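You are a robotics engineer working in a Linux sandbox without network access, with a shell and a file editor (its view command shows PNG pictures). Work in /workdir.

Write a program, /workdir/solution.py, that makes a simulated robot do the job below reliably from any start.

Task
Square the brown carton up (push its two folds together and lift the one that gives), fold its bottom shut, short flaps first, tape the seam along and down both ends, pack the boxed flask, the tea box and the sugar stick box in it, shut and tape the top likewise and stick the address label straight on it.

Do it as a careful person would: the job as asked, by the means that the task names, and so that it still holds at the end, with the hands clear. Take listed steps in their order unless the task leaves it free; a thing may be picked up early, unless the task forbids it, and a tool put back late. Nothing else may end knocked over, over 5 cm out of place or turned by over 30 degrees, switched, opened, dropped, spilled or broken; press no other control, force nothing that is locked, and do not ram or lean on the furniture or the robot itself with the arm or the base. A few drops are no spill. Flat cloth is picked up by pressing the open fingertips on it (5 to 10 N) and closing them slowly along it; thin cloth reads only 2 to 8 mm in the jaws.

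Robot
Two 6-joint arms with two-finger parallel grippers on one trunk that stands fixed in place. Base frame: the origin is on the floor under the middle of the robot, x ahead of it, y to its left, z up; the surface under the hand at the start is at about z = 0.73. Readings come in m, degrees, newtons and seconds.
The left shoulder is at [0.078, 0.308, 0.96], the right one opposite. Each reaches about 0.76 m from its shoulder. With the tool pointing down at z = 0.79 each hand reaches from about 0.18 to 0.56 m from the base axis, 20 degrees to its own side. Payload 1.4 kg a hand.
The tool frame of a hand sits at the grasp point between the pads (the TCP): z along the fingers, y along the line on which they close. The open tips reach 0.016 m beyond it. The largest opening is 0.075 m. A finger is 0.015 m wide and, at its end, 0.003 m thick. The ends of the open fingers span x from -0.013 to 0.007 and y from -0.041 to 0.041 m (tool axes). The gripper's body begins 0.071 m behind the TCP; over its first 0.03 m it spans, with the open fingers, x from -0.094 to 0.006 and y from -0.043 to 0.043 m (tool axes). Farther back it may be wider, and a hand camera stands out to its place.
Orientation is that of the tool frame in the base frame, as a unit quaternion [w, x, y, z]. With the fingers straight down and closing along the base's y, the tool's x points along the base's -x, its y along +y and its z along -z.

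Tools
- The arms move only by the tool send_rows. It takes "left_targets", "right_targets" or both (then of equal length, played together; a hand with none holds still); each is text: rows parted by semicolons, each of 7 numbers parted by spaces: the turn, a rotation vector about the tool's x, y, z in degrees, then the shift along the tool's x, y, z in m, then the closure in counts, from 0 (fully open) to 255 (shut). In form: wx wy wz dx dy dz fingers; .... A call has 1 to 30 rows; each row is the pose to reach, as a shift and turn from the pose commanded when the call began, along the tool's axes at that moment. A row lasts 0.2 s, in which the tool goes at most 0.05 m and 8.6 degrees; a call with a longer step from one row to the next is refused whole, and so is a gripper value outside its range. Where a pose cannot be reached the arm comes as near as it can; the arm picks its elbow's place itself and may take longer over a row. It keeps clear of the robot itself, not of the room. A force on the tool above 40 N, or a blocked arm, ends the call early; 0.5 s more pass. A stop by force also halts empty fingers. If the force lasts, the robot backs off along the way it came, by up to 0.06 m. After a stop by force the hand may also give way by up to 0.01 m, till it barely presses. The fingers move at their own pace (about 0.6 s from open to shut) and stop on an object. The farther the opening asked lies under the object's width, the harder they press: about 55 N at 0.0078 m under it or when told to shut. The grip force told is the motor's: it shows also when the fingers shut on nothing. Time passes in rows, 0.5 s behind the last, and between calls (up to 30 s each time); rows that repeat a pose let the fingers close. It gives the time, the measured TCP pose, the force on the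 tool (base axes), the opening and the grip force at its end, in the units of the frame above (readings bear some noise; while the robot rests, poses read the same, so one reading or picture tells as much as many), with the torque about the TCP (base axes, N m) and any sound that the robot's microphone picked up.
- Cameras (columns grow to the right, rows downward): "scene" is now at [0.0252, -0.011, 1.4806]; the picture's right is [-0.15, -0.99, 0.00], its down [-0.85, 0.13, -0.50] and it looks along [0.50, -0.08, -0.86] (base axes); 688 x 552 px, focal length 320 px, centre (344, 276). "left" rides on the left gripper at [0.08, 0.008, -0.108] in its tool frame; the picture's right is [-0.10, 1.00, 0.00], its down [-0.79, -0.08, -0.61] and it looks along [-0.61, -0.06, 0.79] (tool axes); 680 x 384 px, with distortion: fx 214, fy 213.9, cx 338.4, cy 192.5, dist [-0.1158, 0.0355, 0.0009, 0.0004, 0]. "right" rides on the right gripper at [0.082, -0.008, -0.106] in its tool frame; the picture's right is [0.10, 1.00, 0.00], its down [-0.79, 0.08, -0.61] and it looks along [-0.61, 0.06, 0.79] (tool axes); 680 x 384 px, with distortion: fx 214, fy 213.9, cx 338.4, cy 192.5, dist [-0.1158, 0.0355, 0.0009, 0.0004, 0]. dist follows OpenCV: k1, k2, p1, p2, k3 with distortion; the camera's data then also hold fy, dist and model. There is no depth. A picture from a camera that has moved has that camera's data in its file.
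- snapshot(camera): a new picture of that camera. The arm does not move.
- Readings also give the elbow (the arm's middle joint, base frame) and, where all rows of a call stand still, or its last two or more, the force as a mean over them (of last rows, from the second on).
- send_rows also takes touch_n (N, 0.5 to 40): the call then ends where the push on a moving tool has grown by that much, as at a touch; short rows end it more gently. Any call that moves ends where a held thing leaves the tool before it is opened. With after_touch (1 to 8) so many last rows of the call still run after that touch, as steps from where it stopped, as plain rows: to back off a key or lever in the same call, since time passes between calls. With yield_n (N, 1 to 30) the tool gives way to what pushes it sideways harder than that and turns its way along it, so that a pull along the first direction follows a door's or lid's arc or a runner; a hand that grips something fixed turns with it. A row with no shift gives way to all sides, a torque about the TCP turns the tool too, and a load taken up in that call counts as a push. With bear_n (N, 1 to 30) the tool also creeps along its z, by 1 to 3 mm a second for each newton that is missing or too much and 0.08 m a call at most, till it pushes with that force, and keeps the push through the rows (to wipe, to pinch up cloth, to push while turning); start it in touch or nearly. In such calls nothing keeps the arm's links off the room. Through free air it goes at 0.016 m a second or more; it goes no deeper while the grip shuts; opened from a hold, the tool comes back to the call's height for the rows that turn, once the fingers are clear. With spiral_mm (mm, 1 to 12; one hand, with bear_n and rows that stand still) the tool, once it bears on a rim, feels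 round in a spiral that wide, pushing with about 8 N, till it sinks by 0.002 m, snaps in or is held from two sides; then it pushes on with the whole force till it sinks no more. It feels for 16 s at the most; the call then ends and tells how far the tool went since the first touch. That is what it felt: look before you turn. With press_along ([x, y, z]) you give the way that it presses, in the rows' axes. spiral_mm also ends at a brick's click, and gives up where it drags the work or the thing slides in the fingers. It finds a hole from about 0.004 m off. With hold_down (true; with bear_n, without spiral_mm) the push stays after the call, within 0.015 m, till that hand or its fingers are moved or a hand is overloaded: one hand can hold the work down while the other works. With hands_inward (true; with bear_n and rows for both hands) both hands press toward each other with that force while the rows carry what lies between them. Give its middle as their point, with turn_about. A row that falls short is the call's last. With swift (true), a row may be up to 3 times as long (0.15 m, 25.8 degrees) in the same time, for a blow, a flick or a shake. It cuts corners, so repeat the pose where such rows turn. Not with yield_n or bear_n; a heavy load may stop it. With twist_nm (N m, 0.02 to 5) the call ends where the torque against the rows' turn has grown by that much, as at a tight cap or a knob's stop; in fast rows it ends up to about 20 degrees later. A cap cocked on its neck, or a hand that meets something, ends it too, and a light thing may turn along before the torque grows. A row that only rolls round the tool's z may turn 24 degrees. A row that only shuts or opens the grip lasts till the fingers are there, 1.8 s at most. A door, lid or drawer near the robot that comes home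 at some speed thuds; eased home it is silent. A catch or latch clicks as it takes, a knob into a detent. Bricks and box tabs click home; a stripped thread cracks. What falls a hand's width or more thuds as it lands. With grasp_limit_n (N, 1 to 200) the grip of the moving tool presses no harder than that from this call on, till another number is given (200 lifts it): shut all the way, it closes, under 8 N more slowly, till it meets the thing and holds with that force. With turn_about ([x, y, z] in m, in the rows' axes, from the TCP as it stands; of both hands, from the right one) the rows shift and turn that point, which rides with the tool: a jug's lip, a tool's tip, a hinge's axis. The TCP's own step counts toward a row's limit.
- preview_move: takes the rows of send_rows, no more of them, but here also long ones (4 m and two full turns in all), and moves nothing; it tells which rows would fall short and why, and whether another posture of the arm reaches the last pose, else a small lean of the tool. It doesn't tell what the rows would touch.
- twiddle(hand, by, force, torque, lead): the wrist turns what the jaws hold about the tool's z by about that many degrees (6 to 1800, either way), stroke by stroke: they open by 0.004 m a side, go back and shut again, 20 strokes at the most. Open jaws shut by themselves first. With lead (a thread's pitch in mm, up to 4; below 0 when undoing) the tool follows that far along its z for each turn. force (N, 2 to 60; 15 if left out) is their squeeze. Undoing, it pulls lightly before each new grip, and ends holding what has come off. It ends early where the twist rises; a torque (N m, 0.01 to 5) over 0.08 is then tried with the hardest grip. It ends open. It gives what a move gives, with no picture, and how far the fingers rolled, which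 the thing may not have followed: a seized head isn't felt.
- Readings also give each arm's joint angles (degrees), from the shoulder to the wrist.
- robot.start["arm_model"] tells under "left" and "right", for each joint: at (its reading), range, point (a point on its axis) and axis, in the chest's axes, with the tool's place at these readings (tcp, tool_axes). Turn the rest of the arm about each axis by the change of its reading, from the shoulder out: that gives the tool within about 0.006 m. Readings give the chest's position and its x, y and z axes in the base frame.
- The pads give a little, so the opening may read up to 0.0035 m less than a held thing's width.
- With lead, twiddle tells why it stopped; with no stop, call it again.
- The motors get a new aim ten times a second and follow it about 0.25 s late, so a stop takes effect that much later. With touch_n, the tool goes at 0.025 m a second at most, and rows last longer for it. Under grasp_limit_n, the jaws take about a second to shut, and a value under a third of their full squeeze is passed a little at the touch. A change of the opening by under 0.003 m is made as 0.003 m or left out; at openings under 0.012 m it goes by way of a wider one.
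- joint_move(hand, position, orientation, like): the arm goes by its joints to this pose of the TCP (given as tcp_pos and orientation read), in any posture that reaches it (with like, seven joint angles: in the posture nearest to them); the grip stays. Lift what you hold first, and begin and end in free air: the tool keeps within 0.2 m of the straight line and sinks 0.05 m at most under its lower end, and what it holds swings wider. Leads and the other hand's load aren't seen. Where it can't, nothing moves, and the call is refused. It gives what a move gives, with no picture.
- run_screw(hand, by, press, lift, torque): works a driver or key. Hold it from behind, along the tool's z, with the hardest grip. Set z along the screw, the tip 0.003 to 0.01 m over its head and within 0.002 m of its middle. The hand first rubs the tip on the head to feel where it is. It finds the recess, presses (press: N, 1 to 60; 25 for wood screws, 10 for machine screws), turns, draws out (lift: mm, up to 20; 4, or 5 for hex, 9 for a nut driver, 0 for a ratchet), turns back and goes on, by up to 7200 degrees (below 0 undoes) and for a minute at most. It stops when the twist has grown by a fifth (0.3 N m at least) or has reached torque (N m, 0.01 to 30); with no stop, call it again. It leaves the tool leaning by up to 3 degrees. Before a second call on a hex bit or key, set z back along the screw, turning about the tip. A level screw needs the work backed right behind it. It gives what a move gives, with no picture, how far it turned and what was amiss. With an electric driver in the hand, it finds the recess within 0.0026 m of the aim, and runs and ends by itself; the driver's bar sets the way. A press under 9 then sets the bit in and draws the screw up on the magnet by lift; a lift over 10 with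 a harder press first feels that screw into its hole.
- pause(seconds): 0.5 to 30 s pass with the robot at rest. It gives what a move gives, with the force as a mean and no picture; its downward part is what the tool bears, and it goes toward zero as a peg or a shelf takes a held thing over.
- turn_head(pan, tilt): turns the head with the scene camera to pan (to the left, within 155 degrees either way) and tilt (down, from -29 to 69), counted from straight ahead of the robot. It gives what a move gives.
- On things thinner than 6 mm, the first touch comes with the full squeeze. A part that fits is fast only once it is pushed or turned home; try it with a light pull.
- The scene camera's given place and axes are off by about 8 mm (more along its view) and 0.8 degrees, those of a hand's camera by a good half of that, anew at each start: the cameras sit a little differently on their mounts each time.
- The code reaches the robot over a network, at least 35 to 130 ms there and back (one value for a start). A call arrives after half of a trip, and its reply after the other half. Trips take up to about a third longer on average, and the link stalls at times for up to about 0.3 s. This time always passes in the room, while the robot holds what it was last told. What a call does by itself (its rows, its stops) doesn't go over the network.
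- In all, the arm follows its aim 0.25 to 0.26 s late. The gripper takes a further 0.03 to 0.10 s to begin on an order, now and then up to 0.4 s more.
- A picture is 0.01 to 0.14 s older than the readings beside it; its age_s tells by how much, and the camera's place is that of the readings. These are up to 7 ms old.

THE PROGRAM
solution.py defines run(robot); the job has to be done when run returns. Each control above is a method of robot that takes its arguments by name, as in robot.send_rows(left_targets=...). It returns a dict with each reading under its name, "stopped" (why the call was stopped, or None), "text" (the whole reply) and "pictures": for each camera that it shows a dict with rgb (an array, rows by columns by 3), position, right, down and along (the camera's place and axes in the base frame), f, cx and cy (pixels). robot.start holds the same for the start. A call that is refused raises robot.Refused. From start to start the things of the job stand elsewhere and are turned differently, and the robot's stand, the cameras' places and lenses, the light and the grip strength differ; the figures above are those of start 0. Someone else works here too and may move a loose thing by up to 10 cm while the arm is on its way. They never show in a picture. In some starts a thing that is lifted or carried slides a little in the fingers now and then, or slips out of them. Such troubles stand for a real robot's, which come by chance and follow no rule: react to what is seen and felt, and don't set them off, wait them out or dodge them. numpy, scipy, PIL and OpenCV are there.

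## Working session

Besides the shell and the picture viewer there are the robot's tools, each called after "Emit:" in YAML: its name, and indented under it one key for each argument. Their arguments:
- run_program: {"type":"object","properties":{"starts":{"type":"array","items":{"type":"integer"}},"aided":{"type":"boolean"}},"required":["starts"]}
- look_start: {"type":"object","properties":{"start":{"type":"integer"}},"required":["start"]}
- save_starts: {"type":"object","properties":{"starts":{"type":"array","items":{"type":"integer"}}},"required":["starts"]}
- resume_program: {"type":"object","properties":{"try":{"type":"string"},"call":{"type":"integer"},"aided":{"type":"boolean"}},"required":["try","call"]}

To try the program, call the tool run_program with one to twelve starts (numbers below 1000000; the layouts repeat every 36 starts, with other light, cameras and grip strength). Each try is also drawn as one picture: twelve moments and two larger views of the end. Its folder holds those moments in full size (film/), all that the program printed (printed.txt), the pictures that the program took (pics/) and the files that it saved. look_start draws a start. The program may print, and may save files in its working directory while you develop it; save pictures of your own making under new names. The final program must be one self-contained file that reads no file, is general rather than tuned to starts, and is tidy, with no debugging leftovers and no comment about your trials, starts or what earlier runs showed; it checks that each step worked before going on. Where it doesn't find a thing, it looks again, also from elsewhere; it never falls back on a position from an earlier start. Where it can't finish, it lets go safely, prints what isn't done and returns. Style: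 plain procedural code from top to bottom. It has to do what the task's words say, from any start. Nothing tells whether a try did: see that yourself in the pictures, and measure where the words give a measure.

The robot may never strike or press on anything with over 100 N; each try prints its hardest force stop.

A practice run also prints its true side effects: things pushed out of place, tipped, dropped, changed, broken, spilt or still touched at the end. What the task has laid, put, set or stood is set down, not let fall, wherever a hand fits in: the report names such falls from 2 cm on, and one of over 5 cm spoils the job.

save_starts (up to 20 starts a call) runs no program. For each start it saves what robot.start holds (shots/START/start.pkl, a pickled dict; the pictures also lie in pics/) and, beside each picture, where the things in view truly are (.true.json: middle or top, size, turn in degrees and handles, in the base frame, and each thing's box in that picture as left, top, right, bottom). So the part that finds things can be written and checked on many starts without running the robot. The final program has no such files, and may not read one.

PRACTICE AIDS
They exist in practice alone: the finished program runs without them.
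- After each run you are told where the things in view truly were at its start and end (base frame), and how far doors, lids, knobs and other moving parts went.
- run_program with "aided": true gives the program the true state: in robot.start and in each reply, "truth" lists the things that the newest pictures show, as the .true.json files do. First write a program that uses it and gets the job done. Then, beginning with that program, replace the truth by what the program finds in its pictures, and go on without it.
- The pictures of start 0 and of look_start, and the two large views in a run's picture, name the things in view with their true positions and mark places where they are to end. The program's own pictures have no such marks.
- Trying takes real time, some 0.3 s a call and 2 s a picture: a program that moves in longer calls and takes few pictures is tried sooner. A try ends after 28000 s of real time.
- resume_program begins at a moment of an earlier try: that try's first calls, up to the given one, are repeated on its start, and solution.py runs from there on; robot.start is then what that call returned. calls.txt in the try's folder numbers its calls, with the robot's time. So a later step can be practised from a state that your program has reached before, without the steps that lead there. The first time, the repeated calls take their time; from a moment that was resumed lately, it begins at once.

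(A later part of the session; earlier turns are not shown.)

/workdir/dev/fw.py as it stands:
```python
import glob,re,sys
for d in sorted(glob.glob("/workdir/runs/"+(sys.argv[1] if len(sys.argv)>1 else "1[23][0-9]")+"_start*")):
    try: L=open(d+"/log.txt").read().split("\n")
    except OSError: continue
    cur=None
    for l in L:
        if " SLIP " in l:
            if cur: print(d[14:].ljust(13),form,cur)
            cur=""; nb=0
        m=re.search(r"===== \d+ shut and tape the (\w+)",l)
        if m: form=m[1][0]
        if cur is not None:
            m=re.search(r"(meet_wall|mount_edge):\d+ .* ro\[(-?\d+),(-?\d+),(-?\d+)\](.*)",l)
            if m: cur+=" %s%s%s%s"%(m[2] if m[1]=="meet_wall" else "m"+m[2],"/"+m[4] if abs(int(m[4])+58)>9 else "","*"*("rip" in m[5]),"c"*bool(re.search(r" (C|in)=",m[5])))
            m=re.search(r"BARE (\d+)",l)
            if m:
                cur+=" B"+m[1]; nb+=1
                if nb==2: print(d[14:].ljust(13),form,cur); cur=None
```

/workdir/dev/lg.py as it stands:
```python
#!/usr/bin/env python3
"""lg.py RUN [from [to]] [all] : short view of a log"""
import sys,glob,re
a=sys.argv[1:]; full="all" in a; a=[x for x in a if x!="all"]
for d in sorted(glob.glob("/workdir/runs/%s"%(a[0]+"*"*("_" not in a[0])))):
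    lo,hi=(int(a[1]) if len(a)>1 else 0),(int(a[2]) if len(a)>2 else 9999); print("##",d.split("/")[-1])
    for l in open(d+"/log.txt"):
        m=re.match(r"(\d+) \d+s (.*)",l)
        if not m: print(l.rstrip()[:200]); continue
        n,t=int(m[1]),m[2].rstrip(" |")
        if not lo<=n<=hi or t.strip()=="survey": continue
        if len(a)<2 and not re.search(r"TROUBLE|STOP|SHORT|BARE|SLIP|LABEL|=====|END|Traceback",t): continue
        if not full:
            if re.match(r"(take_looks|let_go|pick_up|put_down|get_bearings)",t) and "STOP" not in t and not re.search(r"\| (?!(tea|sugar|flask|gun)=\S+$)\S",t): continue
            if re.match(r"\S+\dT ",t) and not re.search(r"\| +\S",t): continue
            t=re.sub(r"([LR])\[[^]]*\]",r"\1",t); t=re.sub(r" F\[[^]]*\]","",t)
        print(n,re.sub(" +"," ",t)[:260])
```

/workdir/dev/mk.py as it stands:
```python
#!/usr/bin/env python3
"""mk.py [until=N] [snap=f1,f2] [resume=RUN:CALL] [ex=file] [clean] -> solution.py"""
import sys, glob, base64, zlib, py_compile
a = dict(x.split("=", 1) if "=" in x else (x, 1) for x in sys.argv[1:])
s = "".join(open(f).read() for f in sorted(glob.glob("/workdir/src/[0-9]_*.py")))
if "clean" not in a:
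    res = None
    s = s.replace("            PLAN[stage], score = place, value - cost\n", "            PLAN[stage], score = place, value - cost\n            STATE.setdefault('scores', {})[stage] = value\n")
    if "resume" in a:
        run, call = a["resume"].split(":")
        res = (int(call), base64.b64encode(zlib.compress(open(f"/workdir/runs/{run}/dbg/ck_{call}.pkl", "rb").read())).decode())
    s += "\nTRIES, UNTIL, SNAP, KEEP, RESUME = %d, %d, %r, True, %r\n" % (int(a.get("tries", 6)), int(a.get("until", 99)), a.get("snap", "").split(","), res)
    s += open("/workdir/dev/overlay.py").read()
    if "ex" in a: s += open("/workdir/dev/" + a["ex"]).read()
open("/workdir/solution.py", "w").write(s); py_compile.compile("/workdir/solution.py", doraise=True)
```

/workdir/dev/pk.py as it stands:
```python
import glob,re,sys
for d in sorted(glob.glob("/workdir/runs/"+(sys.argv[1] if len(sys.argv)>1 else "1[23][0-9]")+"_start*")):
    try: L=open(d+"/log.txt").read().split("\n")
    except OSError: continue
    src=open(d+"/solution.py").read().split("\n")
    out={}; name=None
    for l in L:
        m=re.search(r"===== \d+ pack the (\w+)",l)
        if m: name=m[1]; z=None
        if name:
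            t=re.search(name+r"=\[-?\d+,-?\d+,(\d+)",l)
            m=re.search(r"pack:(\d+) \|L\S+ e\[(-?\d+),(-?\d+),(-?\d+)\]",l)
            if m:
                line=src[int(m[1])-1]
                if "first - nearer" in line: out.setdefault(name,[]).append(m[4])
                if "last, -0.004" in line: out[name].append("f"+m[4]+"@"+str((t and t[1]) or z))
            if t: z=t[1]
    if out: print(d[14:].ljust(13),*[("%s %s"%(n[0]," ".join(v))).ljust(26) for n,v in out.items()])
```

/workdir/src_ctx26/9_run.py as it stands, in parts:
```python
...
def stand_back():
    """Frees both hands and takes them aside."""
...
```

View /workdir/v/a.png

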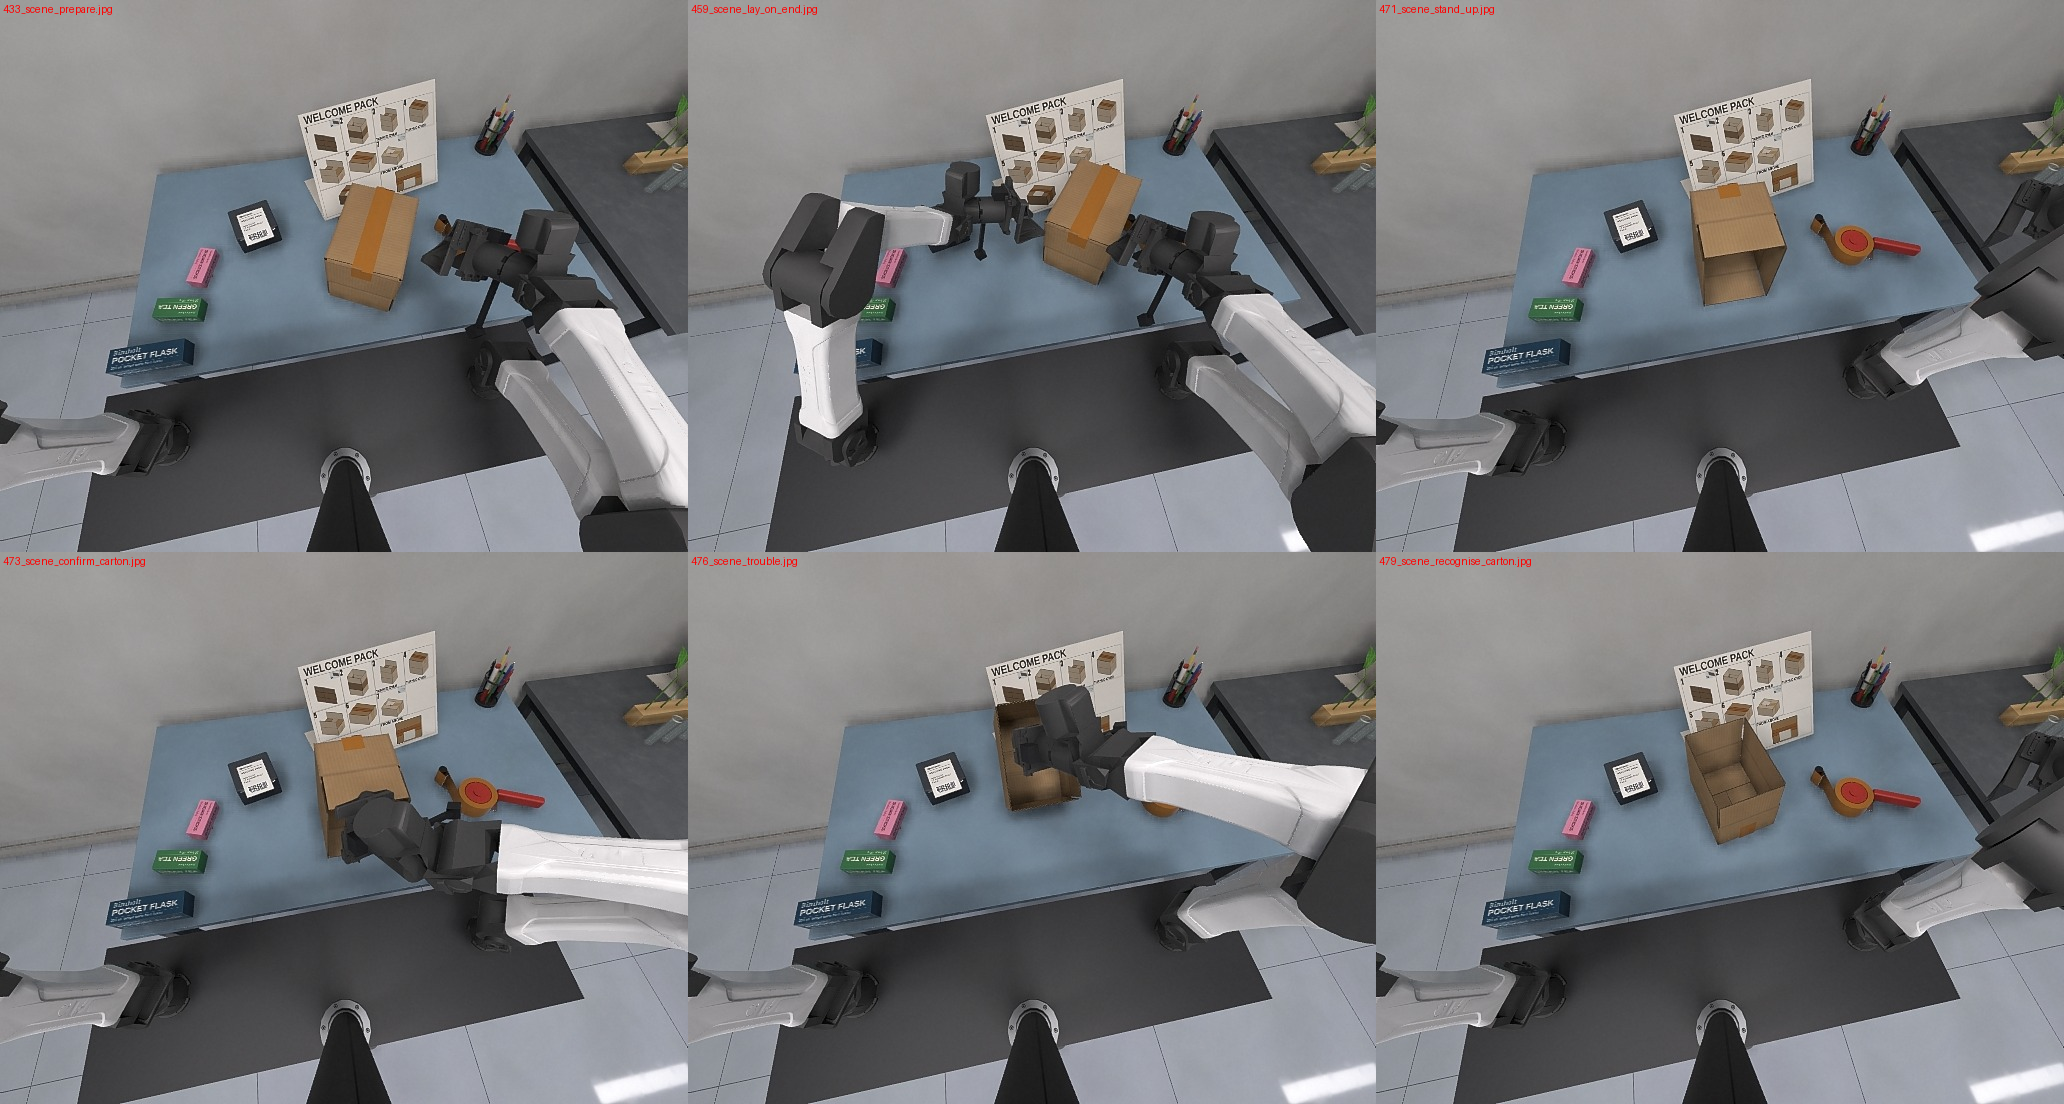

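```bash
cd /workdir && cat runs/12[5-9]_*/printed.txt runs/13[0-9]_*/printed.txt runs/145_*/printed.txt | sed 's/row [0-9]*/row N/' | cut -c1-130 | sort | uniq -c | sort -rn | head -50; grep -l "upright: the flap isn't" runs/1[1-4]*/printed.txt; for r in runs/1[2-4]*/log.txt; do grep -A9 "===== 5" $r | grep -E "stand_up:[0-9]+ " | head -2 | sed -E 's/.* (o[0-9.]+) \| *(C=\S+)?.*/\1 \2/' | tr '\n' ' '; echo; done | grep C= | awk '{print $1,$2,$3,$4}' | sed -E 's/C=\[([0-9]+),[^ ]*/\1/g' | awk '{print $1, $3, $4-$2}' | sort -k3 -n | awk '{printf "%s/%s/%s  ", $1,$2,$3}'
```

```text
     91 The carton is packed, taped and labelled.
     15 Trying to shut and tape the bottom: stopped in row N (right hand): the held thing left the tool; the commanded pose is now the mea
     15 Trying to find the things: can't find the leaflet.
     12 Trying to square the carton: stopped in row N (left hand): the held thing left the tool; the commanded pose is now the measured on
     12 Trying to shut and tape the top: stopped in row N (left hand): the arm was blocked (arm near the other arm); the commanded pose is
      9 Trying to pack the flask: can't find the tea.
      9 Starting the strip: stopped in row N (right hand): the held thing left the tool; the commanded pose is now the measured one.
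      8 Trying to square the carton: the fingers aren't at the folds.
      6 Trying to put the gun back: the right hand doesn't get there.
      6 Trying to pack the sugar: stopped in row N (left hand): the held thing left the tool; the commanded pose is now the measured one.
      5 Trying to square the carton: the sugar was moved.
      5 Trying to pack the flask: stopped in row N (left hand): the held thing left the tool; the commanded pose is now the measured one.
      4 Trying to square the carton: the flask was moved.
      4 Trying to shut and tape the bottom: the tape has a gap.
      4 Trying to lay it on its end: the right hand doesn't get there.
      3 Trying to put the gun back: stopped in row N (right hand): the held thing left the tool; the commanded pose is now the measured on
      3 Drawing the right hand back: the right hand isn't free.
      3 Drawing the right hand back: the gun doesn't get down to the table.
      2 Trying to stand it bottom up: the right arm finds no free way.
      2 Trying to stand it bottom up: stopped in row N (left hand): the held thing left the tool; the commanded pose is now the measured o
      2 Trying to square the carton: the sugar isn't in the jaws.
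      2 Trying to square the carton: the fingers don't get down beside the sugar.
      2 Trying to shut and tape the top: stopped in row N (right hand): the held thing left the tool; the commanded pose is now the measur
      2 Trying to pack the tea: the tea isn't in the jaws.
      2 Trying to pack the tea: the tea doesn't get down into the carton.
      2 Trying to pack the tea: the fingers don't get down beside the tea.
      2 Trying to pack the tea: the carton was moved.
      2 Trying to pack the sugar: the sugar was moved.
      2 Not done: find the things, square the carton, stand it bottom up, shut and tape the bottom, lay it on its end, stand it upright, p
      1 the right arm doesn't reach
      1 [-21.  54.   0.  76.  49.  90. 110.] [ 0.519 -0.428  0.76 ] None None 4
      1 [-21.  50.   0.  72.  57.  90. 110.] [ 0.523 -0.43   0.805] None None 3
      1 [-21.  48.   0.  68.  64.  90. 110.] [ 0.52  -0.429  0.843] None None 13
      1 [-20.  54.   0.  77.  49.  90. 110.] [ 0.518 -0.428  0.758] None None 2
      1 Trying to stand it bottom up: the sugar doesn't get down to the table.
      1 Trying to square the carton: the tea doesn't get down to the table.
      1 Trying to square the carton: the sugar doesn't get down to the table.
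      1 Trying to square the carton: stopped in row N (right hand): the held thing left the tool; the commanded pose is now the measured o
      1 Trying to square the carton: something lies where the flask is to go.
      1 Trying to shut and tape the top: the tape has a gap.
      1 Trying to shut and tape the top: stopped in row N (right hand): the force on the tool passed its limit at 40 N (the readings are f
      1 Trying to shut and tape the top: a short flap doesn't go down.
      1 Trying to shut and tape the bottom: the right hand isn't free.
      1 Trying to shut and tape the bottom: the gun doesn't get down to the table.
      1 Trying to put the gun back: the gun doesn't get down to the table.
      1 Trying to pack the tea: stopped in row N (left hand): the held thing left the tool; the commanded pose is now the measured one.
      1 Trying to pack the flask: the flask doesn't get down into the carton.
      1 Trying to pack the flask: the carton was moved.
      1 Starting the strip: the tape doesn't take hold.
      1 Not done: shut and tape the top, put the gun back, stick the label on.
runs/111_start11/printed.txt
runs/148_start205/printed.txt
471/carton/-874  375/carton/-668  350/carton/-611  329/carton/-610  346/carton/-597  336/carton/-594  303/carton/-584  304/carton/-559  308/carton/-559  295/carton/-553  303/carton/-549  295/carton/-540  306/carton/-539  303/carton/-538  266/carton/-526  283/carton/-526  286/carton/-523  289/carton/-522  260/carton/-510  273/carton/-510  266/carton/-507  278/carton/-507  284/carton/-502  271/carton/-500  263/carton/-497  266/carton/-496  264/carton/-495  266/carton/-495  279/carton/-494  266/carton/-490  266/carton/-490  265/carton/-489  265/carton/-489  267/carton/-488  270/carton/-486  258/carton/-484  262/carton/-484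  265/carton/-483  262/carton/-480  262/carton/-480  254/carton/-476  253/carton/-474  254/carton/-474  257/carton/-474  261/carton/-474  259/carton/-470  252/carton/-465  241/carton/-464  244/carton/-461  264/carton/-461  256/carton/-460  255/carton/-448  243/carton/-447  244/carton/-440  242/carton/-436  240/carton/-434  239/carton/-430  232/carton/-413  
```

```bash
cd /workdir && python3 dev/mk.py resume=146_start205:432 tries=9
```

```text
(no output)
```

Emit:
resume_program:
  try: "146_start205"
  call: 432
  aided: true

```text
start 205: the program ran to its end; ended at 1335 s after 284 calls; force stops 0; side effects: none; picture: runs/149_start205/film.png
truly, at the start (base frame, m): boxed flask middle [0.288, 0.256, 0.757], turned -87.0 degrees; brown carton inside top [0.355, -0.094, 0.818], turned -87.0 degrees; tea box middle [0.446, 0.206, 0.751], turned -16.0 degrees; sugar stick box middle [0.422, 0.102, 0.747], turned -177.0 degrees; address label middle [0.574, 0.148, 0.805], turned -76.0 degrees; brown carton left bottom flap middle [0.309, -0.061, 0.739], turned to 0.0 degrees (shut 90.0, open 0.0); brown carton front bottom flap middle [0.306, -0.096, 0.732], turned to 0.0 degrees (shut 90.0, open 0.0); brown carton left wall middle [0.398, -0.057, 0.739], turned to 2.0 degrees (shut 90.0, open 0.0); brown carton back bottom flap middle [0.314, -0.266, 0.742], turned to 0.0 degrees (shut 90.0, open 0.0); brown carton back wall middle [0.408, -0.262, 0.742], turned to 178.0 degrees (shut 90.0, open 0.0); brown carton left top flap middle [0.488, -0.052, 0.739], turned to 0.0 degrees (shut 90.0, open 0.0); brown carton front top flap middle [0.494, -0.087, 0.732], turned to 0.0 degrees (shut 90.0, open 0.0); brown carton back top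 flap middle [0.502, -0.257, 0.742], turned to 0.0 degrees (shut 90.0, open 0.0); label feeder middle [0.599, 0.154, 0.767], turned -76.0 degrees; red tape gun middle [0.401, -0.476, 0.759], turned 7.0 degrees
truly, at the end (base frame, m): brown carton middle [0.416, -0.241, 0.782], turned 149.0 degrees; brown carton inside top [0.461, -0.167, 0.738], turned 149.0 degrees; sugar stick box middle [0.481, -0.246, 0.755], turned 153.0 degrees; address label middle [0.485, -0.127, 0.835], turned -121.0 degrees; red tape gun middle [0.399, -0.479, 0.759], turned 10.0 degrees
truly, parts that move: brown carton left bottom flap turns from 90 (shut) to 0 (open) degrees: 0 at the start, 0 to 90 on the way, 89.7 at the end; brown carton front bottom flap turns from 90 (shut) to 0 (open) degrees: 0 at the start, 0 to 90.2 on the way, 90 at the end; brown carton left wall turns from 90 (shut) to 0 (open) degrees: 2 at the start, 2 to 87.8 on the way, 87.7 at the end; brown carton back bottom flap turns from 90 (shut) to 0 (open) degrees: 0 at the start, 0 to 90.3 on the way, 90 at the end; brown carton back wall turns from 90 (shut) to 0 (open) degrees: 178 at the start, 92.2 to 178 on the way, 92.3 at the end; brown carton left top flap turns from 90 (shut) to 0 (open) degrees: 0 at the start, -3 to 107.2 on the way, 90 at the end; brown carton front top flap turns from 90 (shut) to 0 (open) degrees: 0 at the start, -2.9 to 90.3 on the way, 90.2 at the end; brown carton back top flap turns from 90 (shut) to 0 (open) degrees: 0 at the start, -0.8 to 90.3 on the way, 90.2 at the end
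Trying to stand it upright: stopped in row 12 (right hand): the held thing left the tool; the commanded pose is now the measured one.
The carton is packed, taped and labelled.
```

```bash
cd /workdir; python3 dev/lg.py 149_start205; python3 dev/lg.py 149_start205 470 500 | cut -c1-200; cat src/6_pack.py
```

```text
## 149_start205
432 ===== 4 lay it on its end real 0s
468 ===== 5 stand it upright real 64s
476 stand_up:1579 |R e[0,0,0] r0 o0.0 | C=[443,-239,782,133,90] STOP stopped in row 12 (right hand): the held thing left the tool; the commanded pose is now the measured one
481 ===== 6 pack the flask real 86s
511 ===== 7 pack the tea real 150s
531 ===== 8 pack the sugar real 188s
551 ===== 9 shut and tape the top real 229s
609  SLIP [-3,0,-11] -0.6 err[1,8,1] tilt 89.7 err[-5,-1,-2] tilt 90.3 true 91
668  BARE 0
670  BARE 2
671 ===== 10 put the gun back real 573s
690 ===== 11 stick the label on real 594s
694  LABEL 0.96 [572,148] 14 true [574,148,805] -76
716  LABEL 0.76 [481,-126] -31 true [485,-127,835] -121
716 END real 661s
## 149_start205
470  plan 0.1s
471  carton stand_up:1566 on end 0.84 [431,-109] -1 sh-1
474 stand_up:1576 |R e[-2,-1,1] r0 o14.0 | C=[519,-194,861,179,88]
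475 stand_up:1577 |R e[1,1,4] r1 o2.3 | C=[528,-193,860,179,88]
476 stand_up:1579 |R e[0,0,0] r0 o0.0 | C=[443,-239,782,133,90] STOP stopped in row 12 (right hand): the held thing left the tool; the commanded pose is now the measured one
481  carton recognise_carton:974 upright 0.87 [507,-179] 44 sh-1 err [1,0] 1 upright:0.87 bottom up:0.86 on end:0.80 in=[506,-179,738,133,0]
481 ===== 6 pack the flask real 86s
482  carton prepare:2440 upright 0.88 [507,-179] 43 sh-1 err [1,0] 0
483  plan 0.1s
484  carton tow:1297 upright 0.88 [507,-179] 43 sh-1 err [1,0] 0
487 tow:1307 |R e[3,3,7] r1 o59.8
488 tow:1308 |R e[3,1,7] r1 o2.5
489 tow:1310 |R e[5,-6,12] r2 o2.5 | in=[406,-74,743,126,0]
490 tow:1312 |R e[1,-2,-1] r1 o39.6 | in=[400,-72,738,126,0]
492  carton tow:1314 upright 0.88 [399,-70] 36 sh0 err [-1,2] 0
495  find [flask 0.87 [256,413] 89 err [-2,-2] 0]
497 pick_up:1121 |L e[1,0,0] r0 o75.0 | rb=89
500  find [gun 0.80 [414,-505] 67 err [-5,4] 2]
# ---------------------------------------------------------------- packing

# The boxes lie side by side along the seam. For each: where it is grasped, its middle along the carton, where across it
# the box comes down, pushes to make room and ends, and the tilt that keeps the hand off the wall.
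LANES = {"flask": (0.015, 0.02, (0.035, 0.054, 0.051), 22), "tea": (0.035, 0.003, (-0.015, 0.007, 0.003), 14),
         "sugar": (0.022, 0.05, (-0.056, -0.037, -0.054), -18)}


def packing_grasp(name):
    return box_grasp(name, 55, LANES[name][0])


def packing_yaw(name, things):
    """How well the left hand can take a box for packing, and the box's yaw counted from the end that suits."""
    centre, yaw, _ = things[name]
    others = [thing for other, thing in things.items() if other != name]
    return max((grasp_ease("left", packing_grasp(name), (centre, turned), others), turned) for turned in (wrap(yaw), wrap(yaw + 180)))


def in_carton(grasp, size, place, along, across, rise, tilt, width=0.0, borne=1.0):
    """A box whose middle is over this place in the carton, and its lowest edge `rise` over the floor."""
    axes = turn(Z, place[1] - 90) @ turn(X, tilt)
    low = size[1] / 2 * sin(abs(tilt)) + size[2] / 2 * cos(tilt)
    middle = on_table(*place[0][:2]) + turn(Z, place[1]) @ [across, -along, 0.0075 + low + rise]
    return holding(grasp, middle - axes[:, 2] * size[2] / 2, axes, width, borne)


def packing_ease(place, things):
    ways = []
    for name, (ahead, along, (_, _, across), tilt) in LANES.items():
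        size = BOXES[name][0]
        grasp = (name, np.array([ahead, 0, size[2]]), tool(0, 55))
        ways += [in_carton(grasp, size, place, along, 0, 0.21, 0), in_carton(grasp, size, place, along, across, 0, tilt)]
    return ease("left", ways, things)


def pack(name):
    prepare(name)
    if name in DONE:
        return
    for _ in range(2):
        if packing_ease(THINGS["carton"], obstacles("carton")) < 0 and apart(THINGS["carton"], PLAN["pack"]) > 0.03:
            tow(PLAN["pack"])
    grasp, (ahead, along, (first, pushed, last), tilt) = packing_grasp(name), LANES[name]
    pick_up("left", grasp, packing_yaw(name, THINGS)[1])
    place, size = find_carton(), ARMS["left"]["source"][2]

    def at(across, rise, *stage):
        """Till the gripper's heel is past the top of the short flap ahead, the hand keeps back from that."""
        return in_carton(grasp, size, place, min(along, 0.056 - ahead) if rise > 0.02 else along, across, rise, *stage)

    travel("left", at(0, 0.225, 0))
    confirm_carton()
    move("left", at(0, 0.2, 0), speed=0.06)
    trim("left")
    try:
        move("left", at(0, 0.13, 0), at(first / 2, 0.09, tilt / 2), speed=0.08)
        for nearer in (0, 0.012, 0.024):
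            move("left", *[at(first - nearer, rise, tilt) for rise in (0.06, 0.021, 0.01)], speed=0.06)
            if lag("left")[2] < 0.018:
                break
        move("left", at(pushed - nearer, 0.01, tilt), at(last - nearer, 0.006, tilt), speed=0.05)
        last -= nearer
        move("left", at(last, -0.004, tilt, 0, 0), speed=0.04)
        check(lag("left")[2] < 0.026, "the %s doesn't get down into the carton" % name)
        width = opening("left") + 0.007
        ARMS["left"]["held"] = []
        move("left", *[at(last, 0, tilt, width, 0)] * 3, at(last - 0.04 * sin(tilt), 0.04, tilt, width, 0), speed=0.05)
    finally:
        width = 0.0 if ARMS["left"]["held"] else 0.04
        if width:
            DONE.add(name)
        move("left", at(0, 0.1, 0, width, 0), at(0, 0.22, 0, width, 0), speed=0.12)
    rest("left")
```

```bash
cd /workdir && cat > dev/x9.py <<'EOF'


def experiment(robot):
    """practice only: only stands back"""
    stand_back()
EOF
python3 dev/mk.py resume=146_start205:432 ex=x9.py
```

```text
(no output)
```

Emit:
resume_program:
  try: "146_start205"
  call: 432
  aided: true

```text
start 205: the program ran to its end; ended at 811 s after 4 calls; force stops 0; side effects: none; picture: runs/150_start205/film.png
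truly, at the start (base frame, m): boxed flask middle [0.288, 0.256, 0.757], turned -87.0 degrees; brown carton inside top [0.355, -0.094, 0.818], turned -87.0 degrees; tea box middle [0.446, 0.206, 0.751], turned -16.0 degrees; sugar stick box middle [0.422, 0.102, 0.747], turned -177.0 degrees; address label middle [0.574, 0.148, 0.805], turned -76.0 degrees; brown carton left bottom flap middle [0.309, -0.061, 0.739], turned to 0.0 degrees (shut 90.0, open 0.0); brown carton front bottom flap middle [0.306, -0.096, 0.732], turned to 0.0 degrees (shut 90.0, open 0.0); brown carton left wall middle [0.398, -0.057, 0.739], turned to 2.0 degrees (shut 90.0, open 0.0); brown carton back bottom flap middle [0.314, -0.266, 0.742], turned to 0.0 degrees (shut 90.0, open 0.0); brown carton back wall middle [0.408, -0.262, 0.742], turned to 178.0 degrees (shut 90.0, open 0.0); brown carton left top flap middle [0.488, -0.052, 0.739], turned to 0.0 degrees (shut 90.0, open 0.0); brown carton front top flap middle [0.494, -0.087, 0.732], turned to 0.0 degrees (shut 90.0, open 0.0); brown carton back top flap middle [0.502, -0.257, 0.742], turned to 0.0 degrees (shut 90.0, open 0.0); label feeder middle [0.599, 0.154, 0.767], turned -76.0 degrees; red tape gun middle [0.401, -0.476, 0.759], turned 7.0 degrees
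truly, at the end (base frame, m): brown carton middle [0.387, -0.233, 0.866], turned -26.0 degrees; boxed flask middle [0.258, 0.415, 0.757], turned -91.0 degrees; brown carton inside top [0.425, -0.155, 0.911], turned -26.0 degrees; tea box middle [0.375, 0.362, 0.751], turned 81.0 degrees; sugar stick box middle [0.498, 0.311, 0.747], turned 162.0 degrees; address label middle [0.574, 0.148, 0.805], turned -76.0 degrees; red tape gun middle [0.42, -0.508, 0.759], turned 66.0 degrees; brown carton front bottom flap middle [0.406, -0.195, 0.917], turned to 90.2 degrees (shut 90.0, open 0.0)
truly, parts that move: brown carton left bottom flap turns from 90 (shut) to 0 (open) degrees: 0 at the start, 0 to 90 on the way, 90 at the end; brown carton front bottom flap turns from 90 (shut) to 0 (open) degrees: 0 at the start, 0 to 90.2 on the way, 90.2 at the end; brown carton left wall turns from 90 (shut) to 0 (open) degrees: 2 at the start, 2 to 87.8 on the way, 87.8 at the end; brown carton back bottom flap turns from 90 (shut) to 0 (open) degrees: 0 at the start, 0 to 90.3 on the way, 90.3 at the end; brown carton back wall turns from 90 (shut) to 0 (open) degrees: 178 at the start, 92.2 to 178 on the way, 92.2 at the end; brown carton left top flap turns from 90 (shut) to 0 (open) degrees: 0 at the start, 0 to 0.1 on the way, 0.1 at the end; brown carton front top flap turns from 90 (shut) to 0 (open) degrees: 0 at the start, 0 to 1.2 on the way, 1.2 at the end; brown carton back top flap turns from 90 (shut) to 0 (open) degrees: 0 at the start, 0 to 0 on the way, 0 at the end
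```

```bash
cd /workdir; python3 dev/lg.py 150_start205 0 600 all | cut -c1-200 | head -30; python3 dev/pk.py 145; python3 dev/fw.py 145
```

```text
## 150_start205
433 SHORT let_go:1199 right row 4 (row 4: the arm would meet the robot's body; short by 0.013 m and 0.0 degrees)
433 let_go:1199 |R[286,-249,945] e[48,18,-53] r0 F[0,0,0] o74.7 | kb=90 fb=90 lb=90 lw=87
434 let_go:1202 |R[329,-238,984] e[-1,2,-5] r1 F[-2,0,-2] o74.7
436 stand_back:2499T |R[200,-559,1018] e[0,1,-2] r0 F[0,2,-2] o74.7
436 END real 4s
145_start199  f 9 f6@772                 t 13 f11@766               s 9 f16@774               
145_start200  f 8 f4@772                 t 9 f5@765                 s 6 f15@772               
145_start201  f 7 f4@772                 t 10 f6@764                s 3 f10@765               
145_start202  f 1 f-1@772                t 2 f1@764                 s 1 f10@769               
145_start203  f 6 f5@773                 t 8 f3@764                 s 8 f12@772               
145_start204  f 7 f6@772                 t 10 f4@764                s 7 f15@774               
145_start206  f 6 f7@772                 t 3 f4@763                 s 1 f9@767                
145_start207  f 3 f4@772                 t 6 f2@764                 s 4 f12@771               
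145_start208  f 9 f4@772                 t 13 f8@764                s 8 f17@774               
145_start209  f 8 f5@772                 t 9 f10@768                s 7 f14@768               
145_start210  f 6 f4@772                 t 6 f6@769                 s 7 f15@774               
145_start199  b  -144 -139* -138 -137 -138/-25* m-73/6* m-61/6* B0 B0
145_start199  t  -144 -139* -138 -137 -138/-22* m-64/2* m-51/2* B0 B0
145_start200  b  -145 -140* -139 -138 -138/-21* m-65/5* m-50/3* B0 B2
145_start200  t  -146 -141* -141 -139 -140/-19* m-58/2* m-41/1 B0 B2
145_start201  b  -138 -132* -131 -130 -126/-22*c m-54/0*c m-39/0* B0 B0
145_start201  t  -138 -134* -133 -131 -68/-7* m17/0 m34/-6* m18/-4 m36/-6* B48 B0
145_start201  t  -138 -134* -133 -132 -133/-20* m-50/-1* m-35/-3* B0 B0
145_start202  b  -140 -135 -134 -133 -134/-20* m-79/5* m-62/4* B0 B2
145_start202  t  -142 -137* -136 -134 -134/-21* m-56/2* m-35/0* B0 B2
145_start203  b  -138 -133 -131 -130 -130/-22* m-82/8 m-66/7* B0 B0
145_start203  t  -141 -136* -135 -133 -133/-19* m-60/4* m-46/3* B0 B0
145_start204  b  -137 -132 -131 -129 -130/-22* m-122/5* m-59/9* m-48/7* B0 B0
145_start204  t  -136 -131* -130* -128* -128/-19* m-61/9* m-45/7* B0 B0
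145_start205  b  -138 -123 -122* -122 -120/-22* m-59/6* m-44/3* B10 B2
145_start206  b  -140 -135* -134 -133 -133/-19* m-59/7* m-43/5* B0 B0
145_start206  t  -142 -137* -136 -134 -135/-18* m-60/3* m-46/2* B0 B0
145_start207  b  -137 -133 -133 -132 -132/-19* m-75/8* m-61/6* B0 B0
145_start207  t  -140 -135* -134 -133 -134/-20* m-64/3* m-51/2* B0 B0
145_start208  b  -138 -134* -133 -132 -122/-19*c m-118/5* m-116/8c m-112/16* m-44/14c m-24/4* B2 B2
145_start208  t  -138 -134* -132 -131 -127/-10* m-45/-3 m-29/-2* B0 B0
145_start209  b  -140 -136* -134 -133 -133/-22* m-62/7* m-48/4* B0 B0
145_start209  t  -139 -134* -133 -131 -132/-19* m-64/2* m-48/1* B0 B0
145_start210  b  -141 -136* -134 -133 -135/-23* m-68/2* m-53/2* B0 B0
145_start210  t  -143 -138* -137 -135 -137/-20* m-62/-1* m-47/-2* B0 B0
```

```bash
cd /workdir && python3 dev/mk.py clean && python3 dev/unused.py; grep -n -i "debug\|truth\|open(\|pickle\|start [0-9]\|trial\|TODO" solution.py; wc solution.py; md5sum solution.py; cp solution.py solution_run151.py.bak; cp -r src src_run151; diff src_ctx24 src | grep -c "^[<>]"
```

```text
unused function run
undefined set()
1425:def pop_open(flat):
1502:    over_fold(*pop_open(THINGS["flat"]), 60)
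  2528  16910 127593 solution.py
a7d4914335851072b8d56dfded8ccfae  solution.py
39
```

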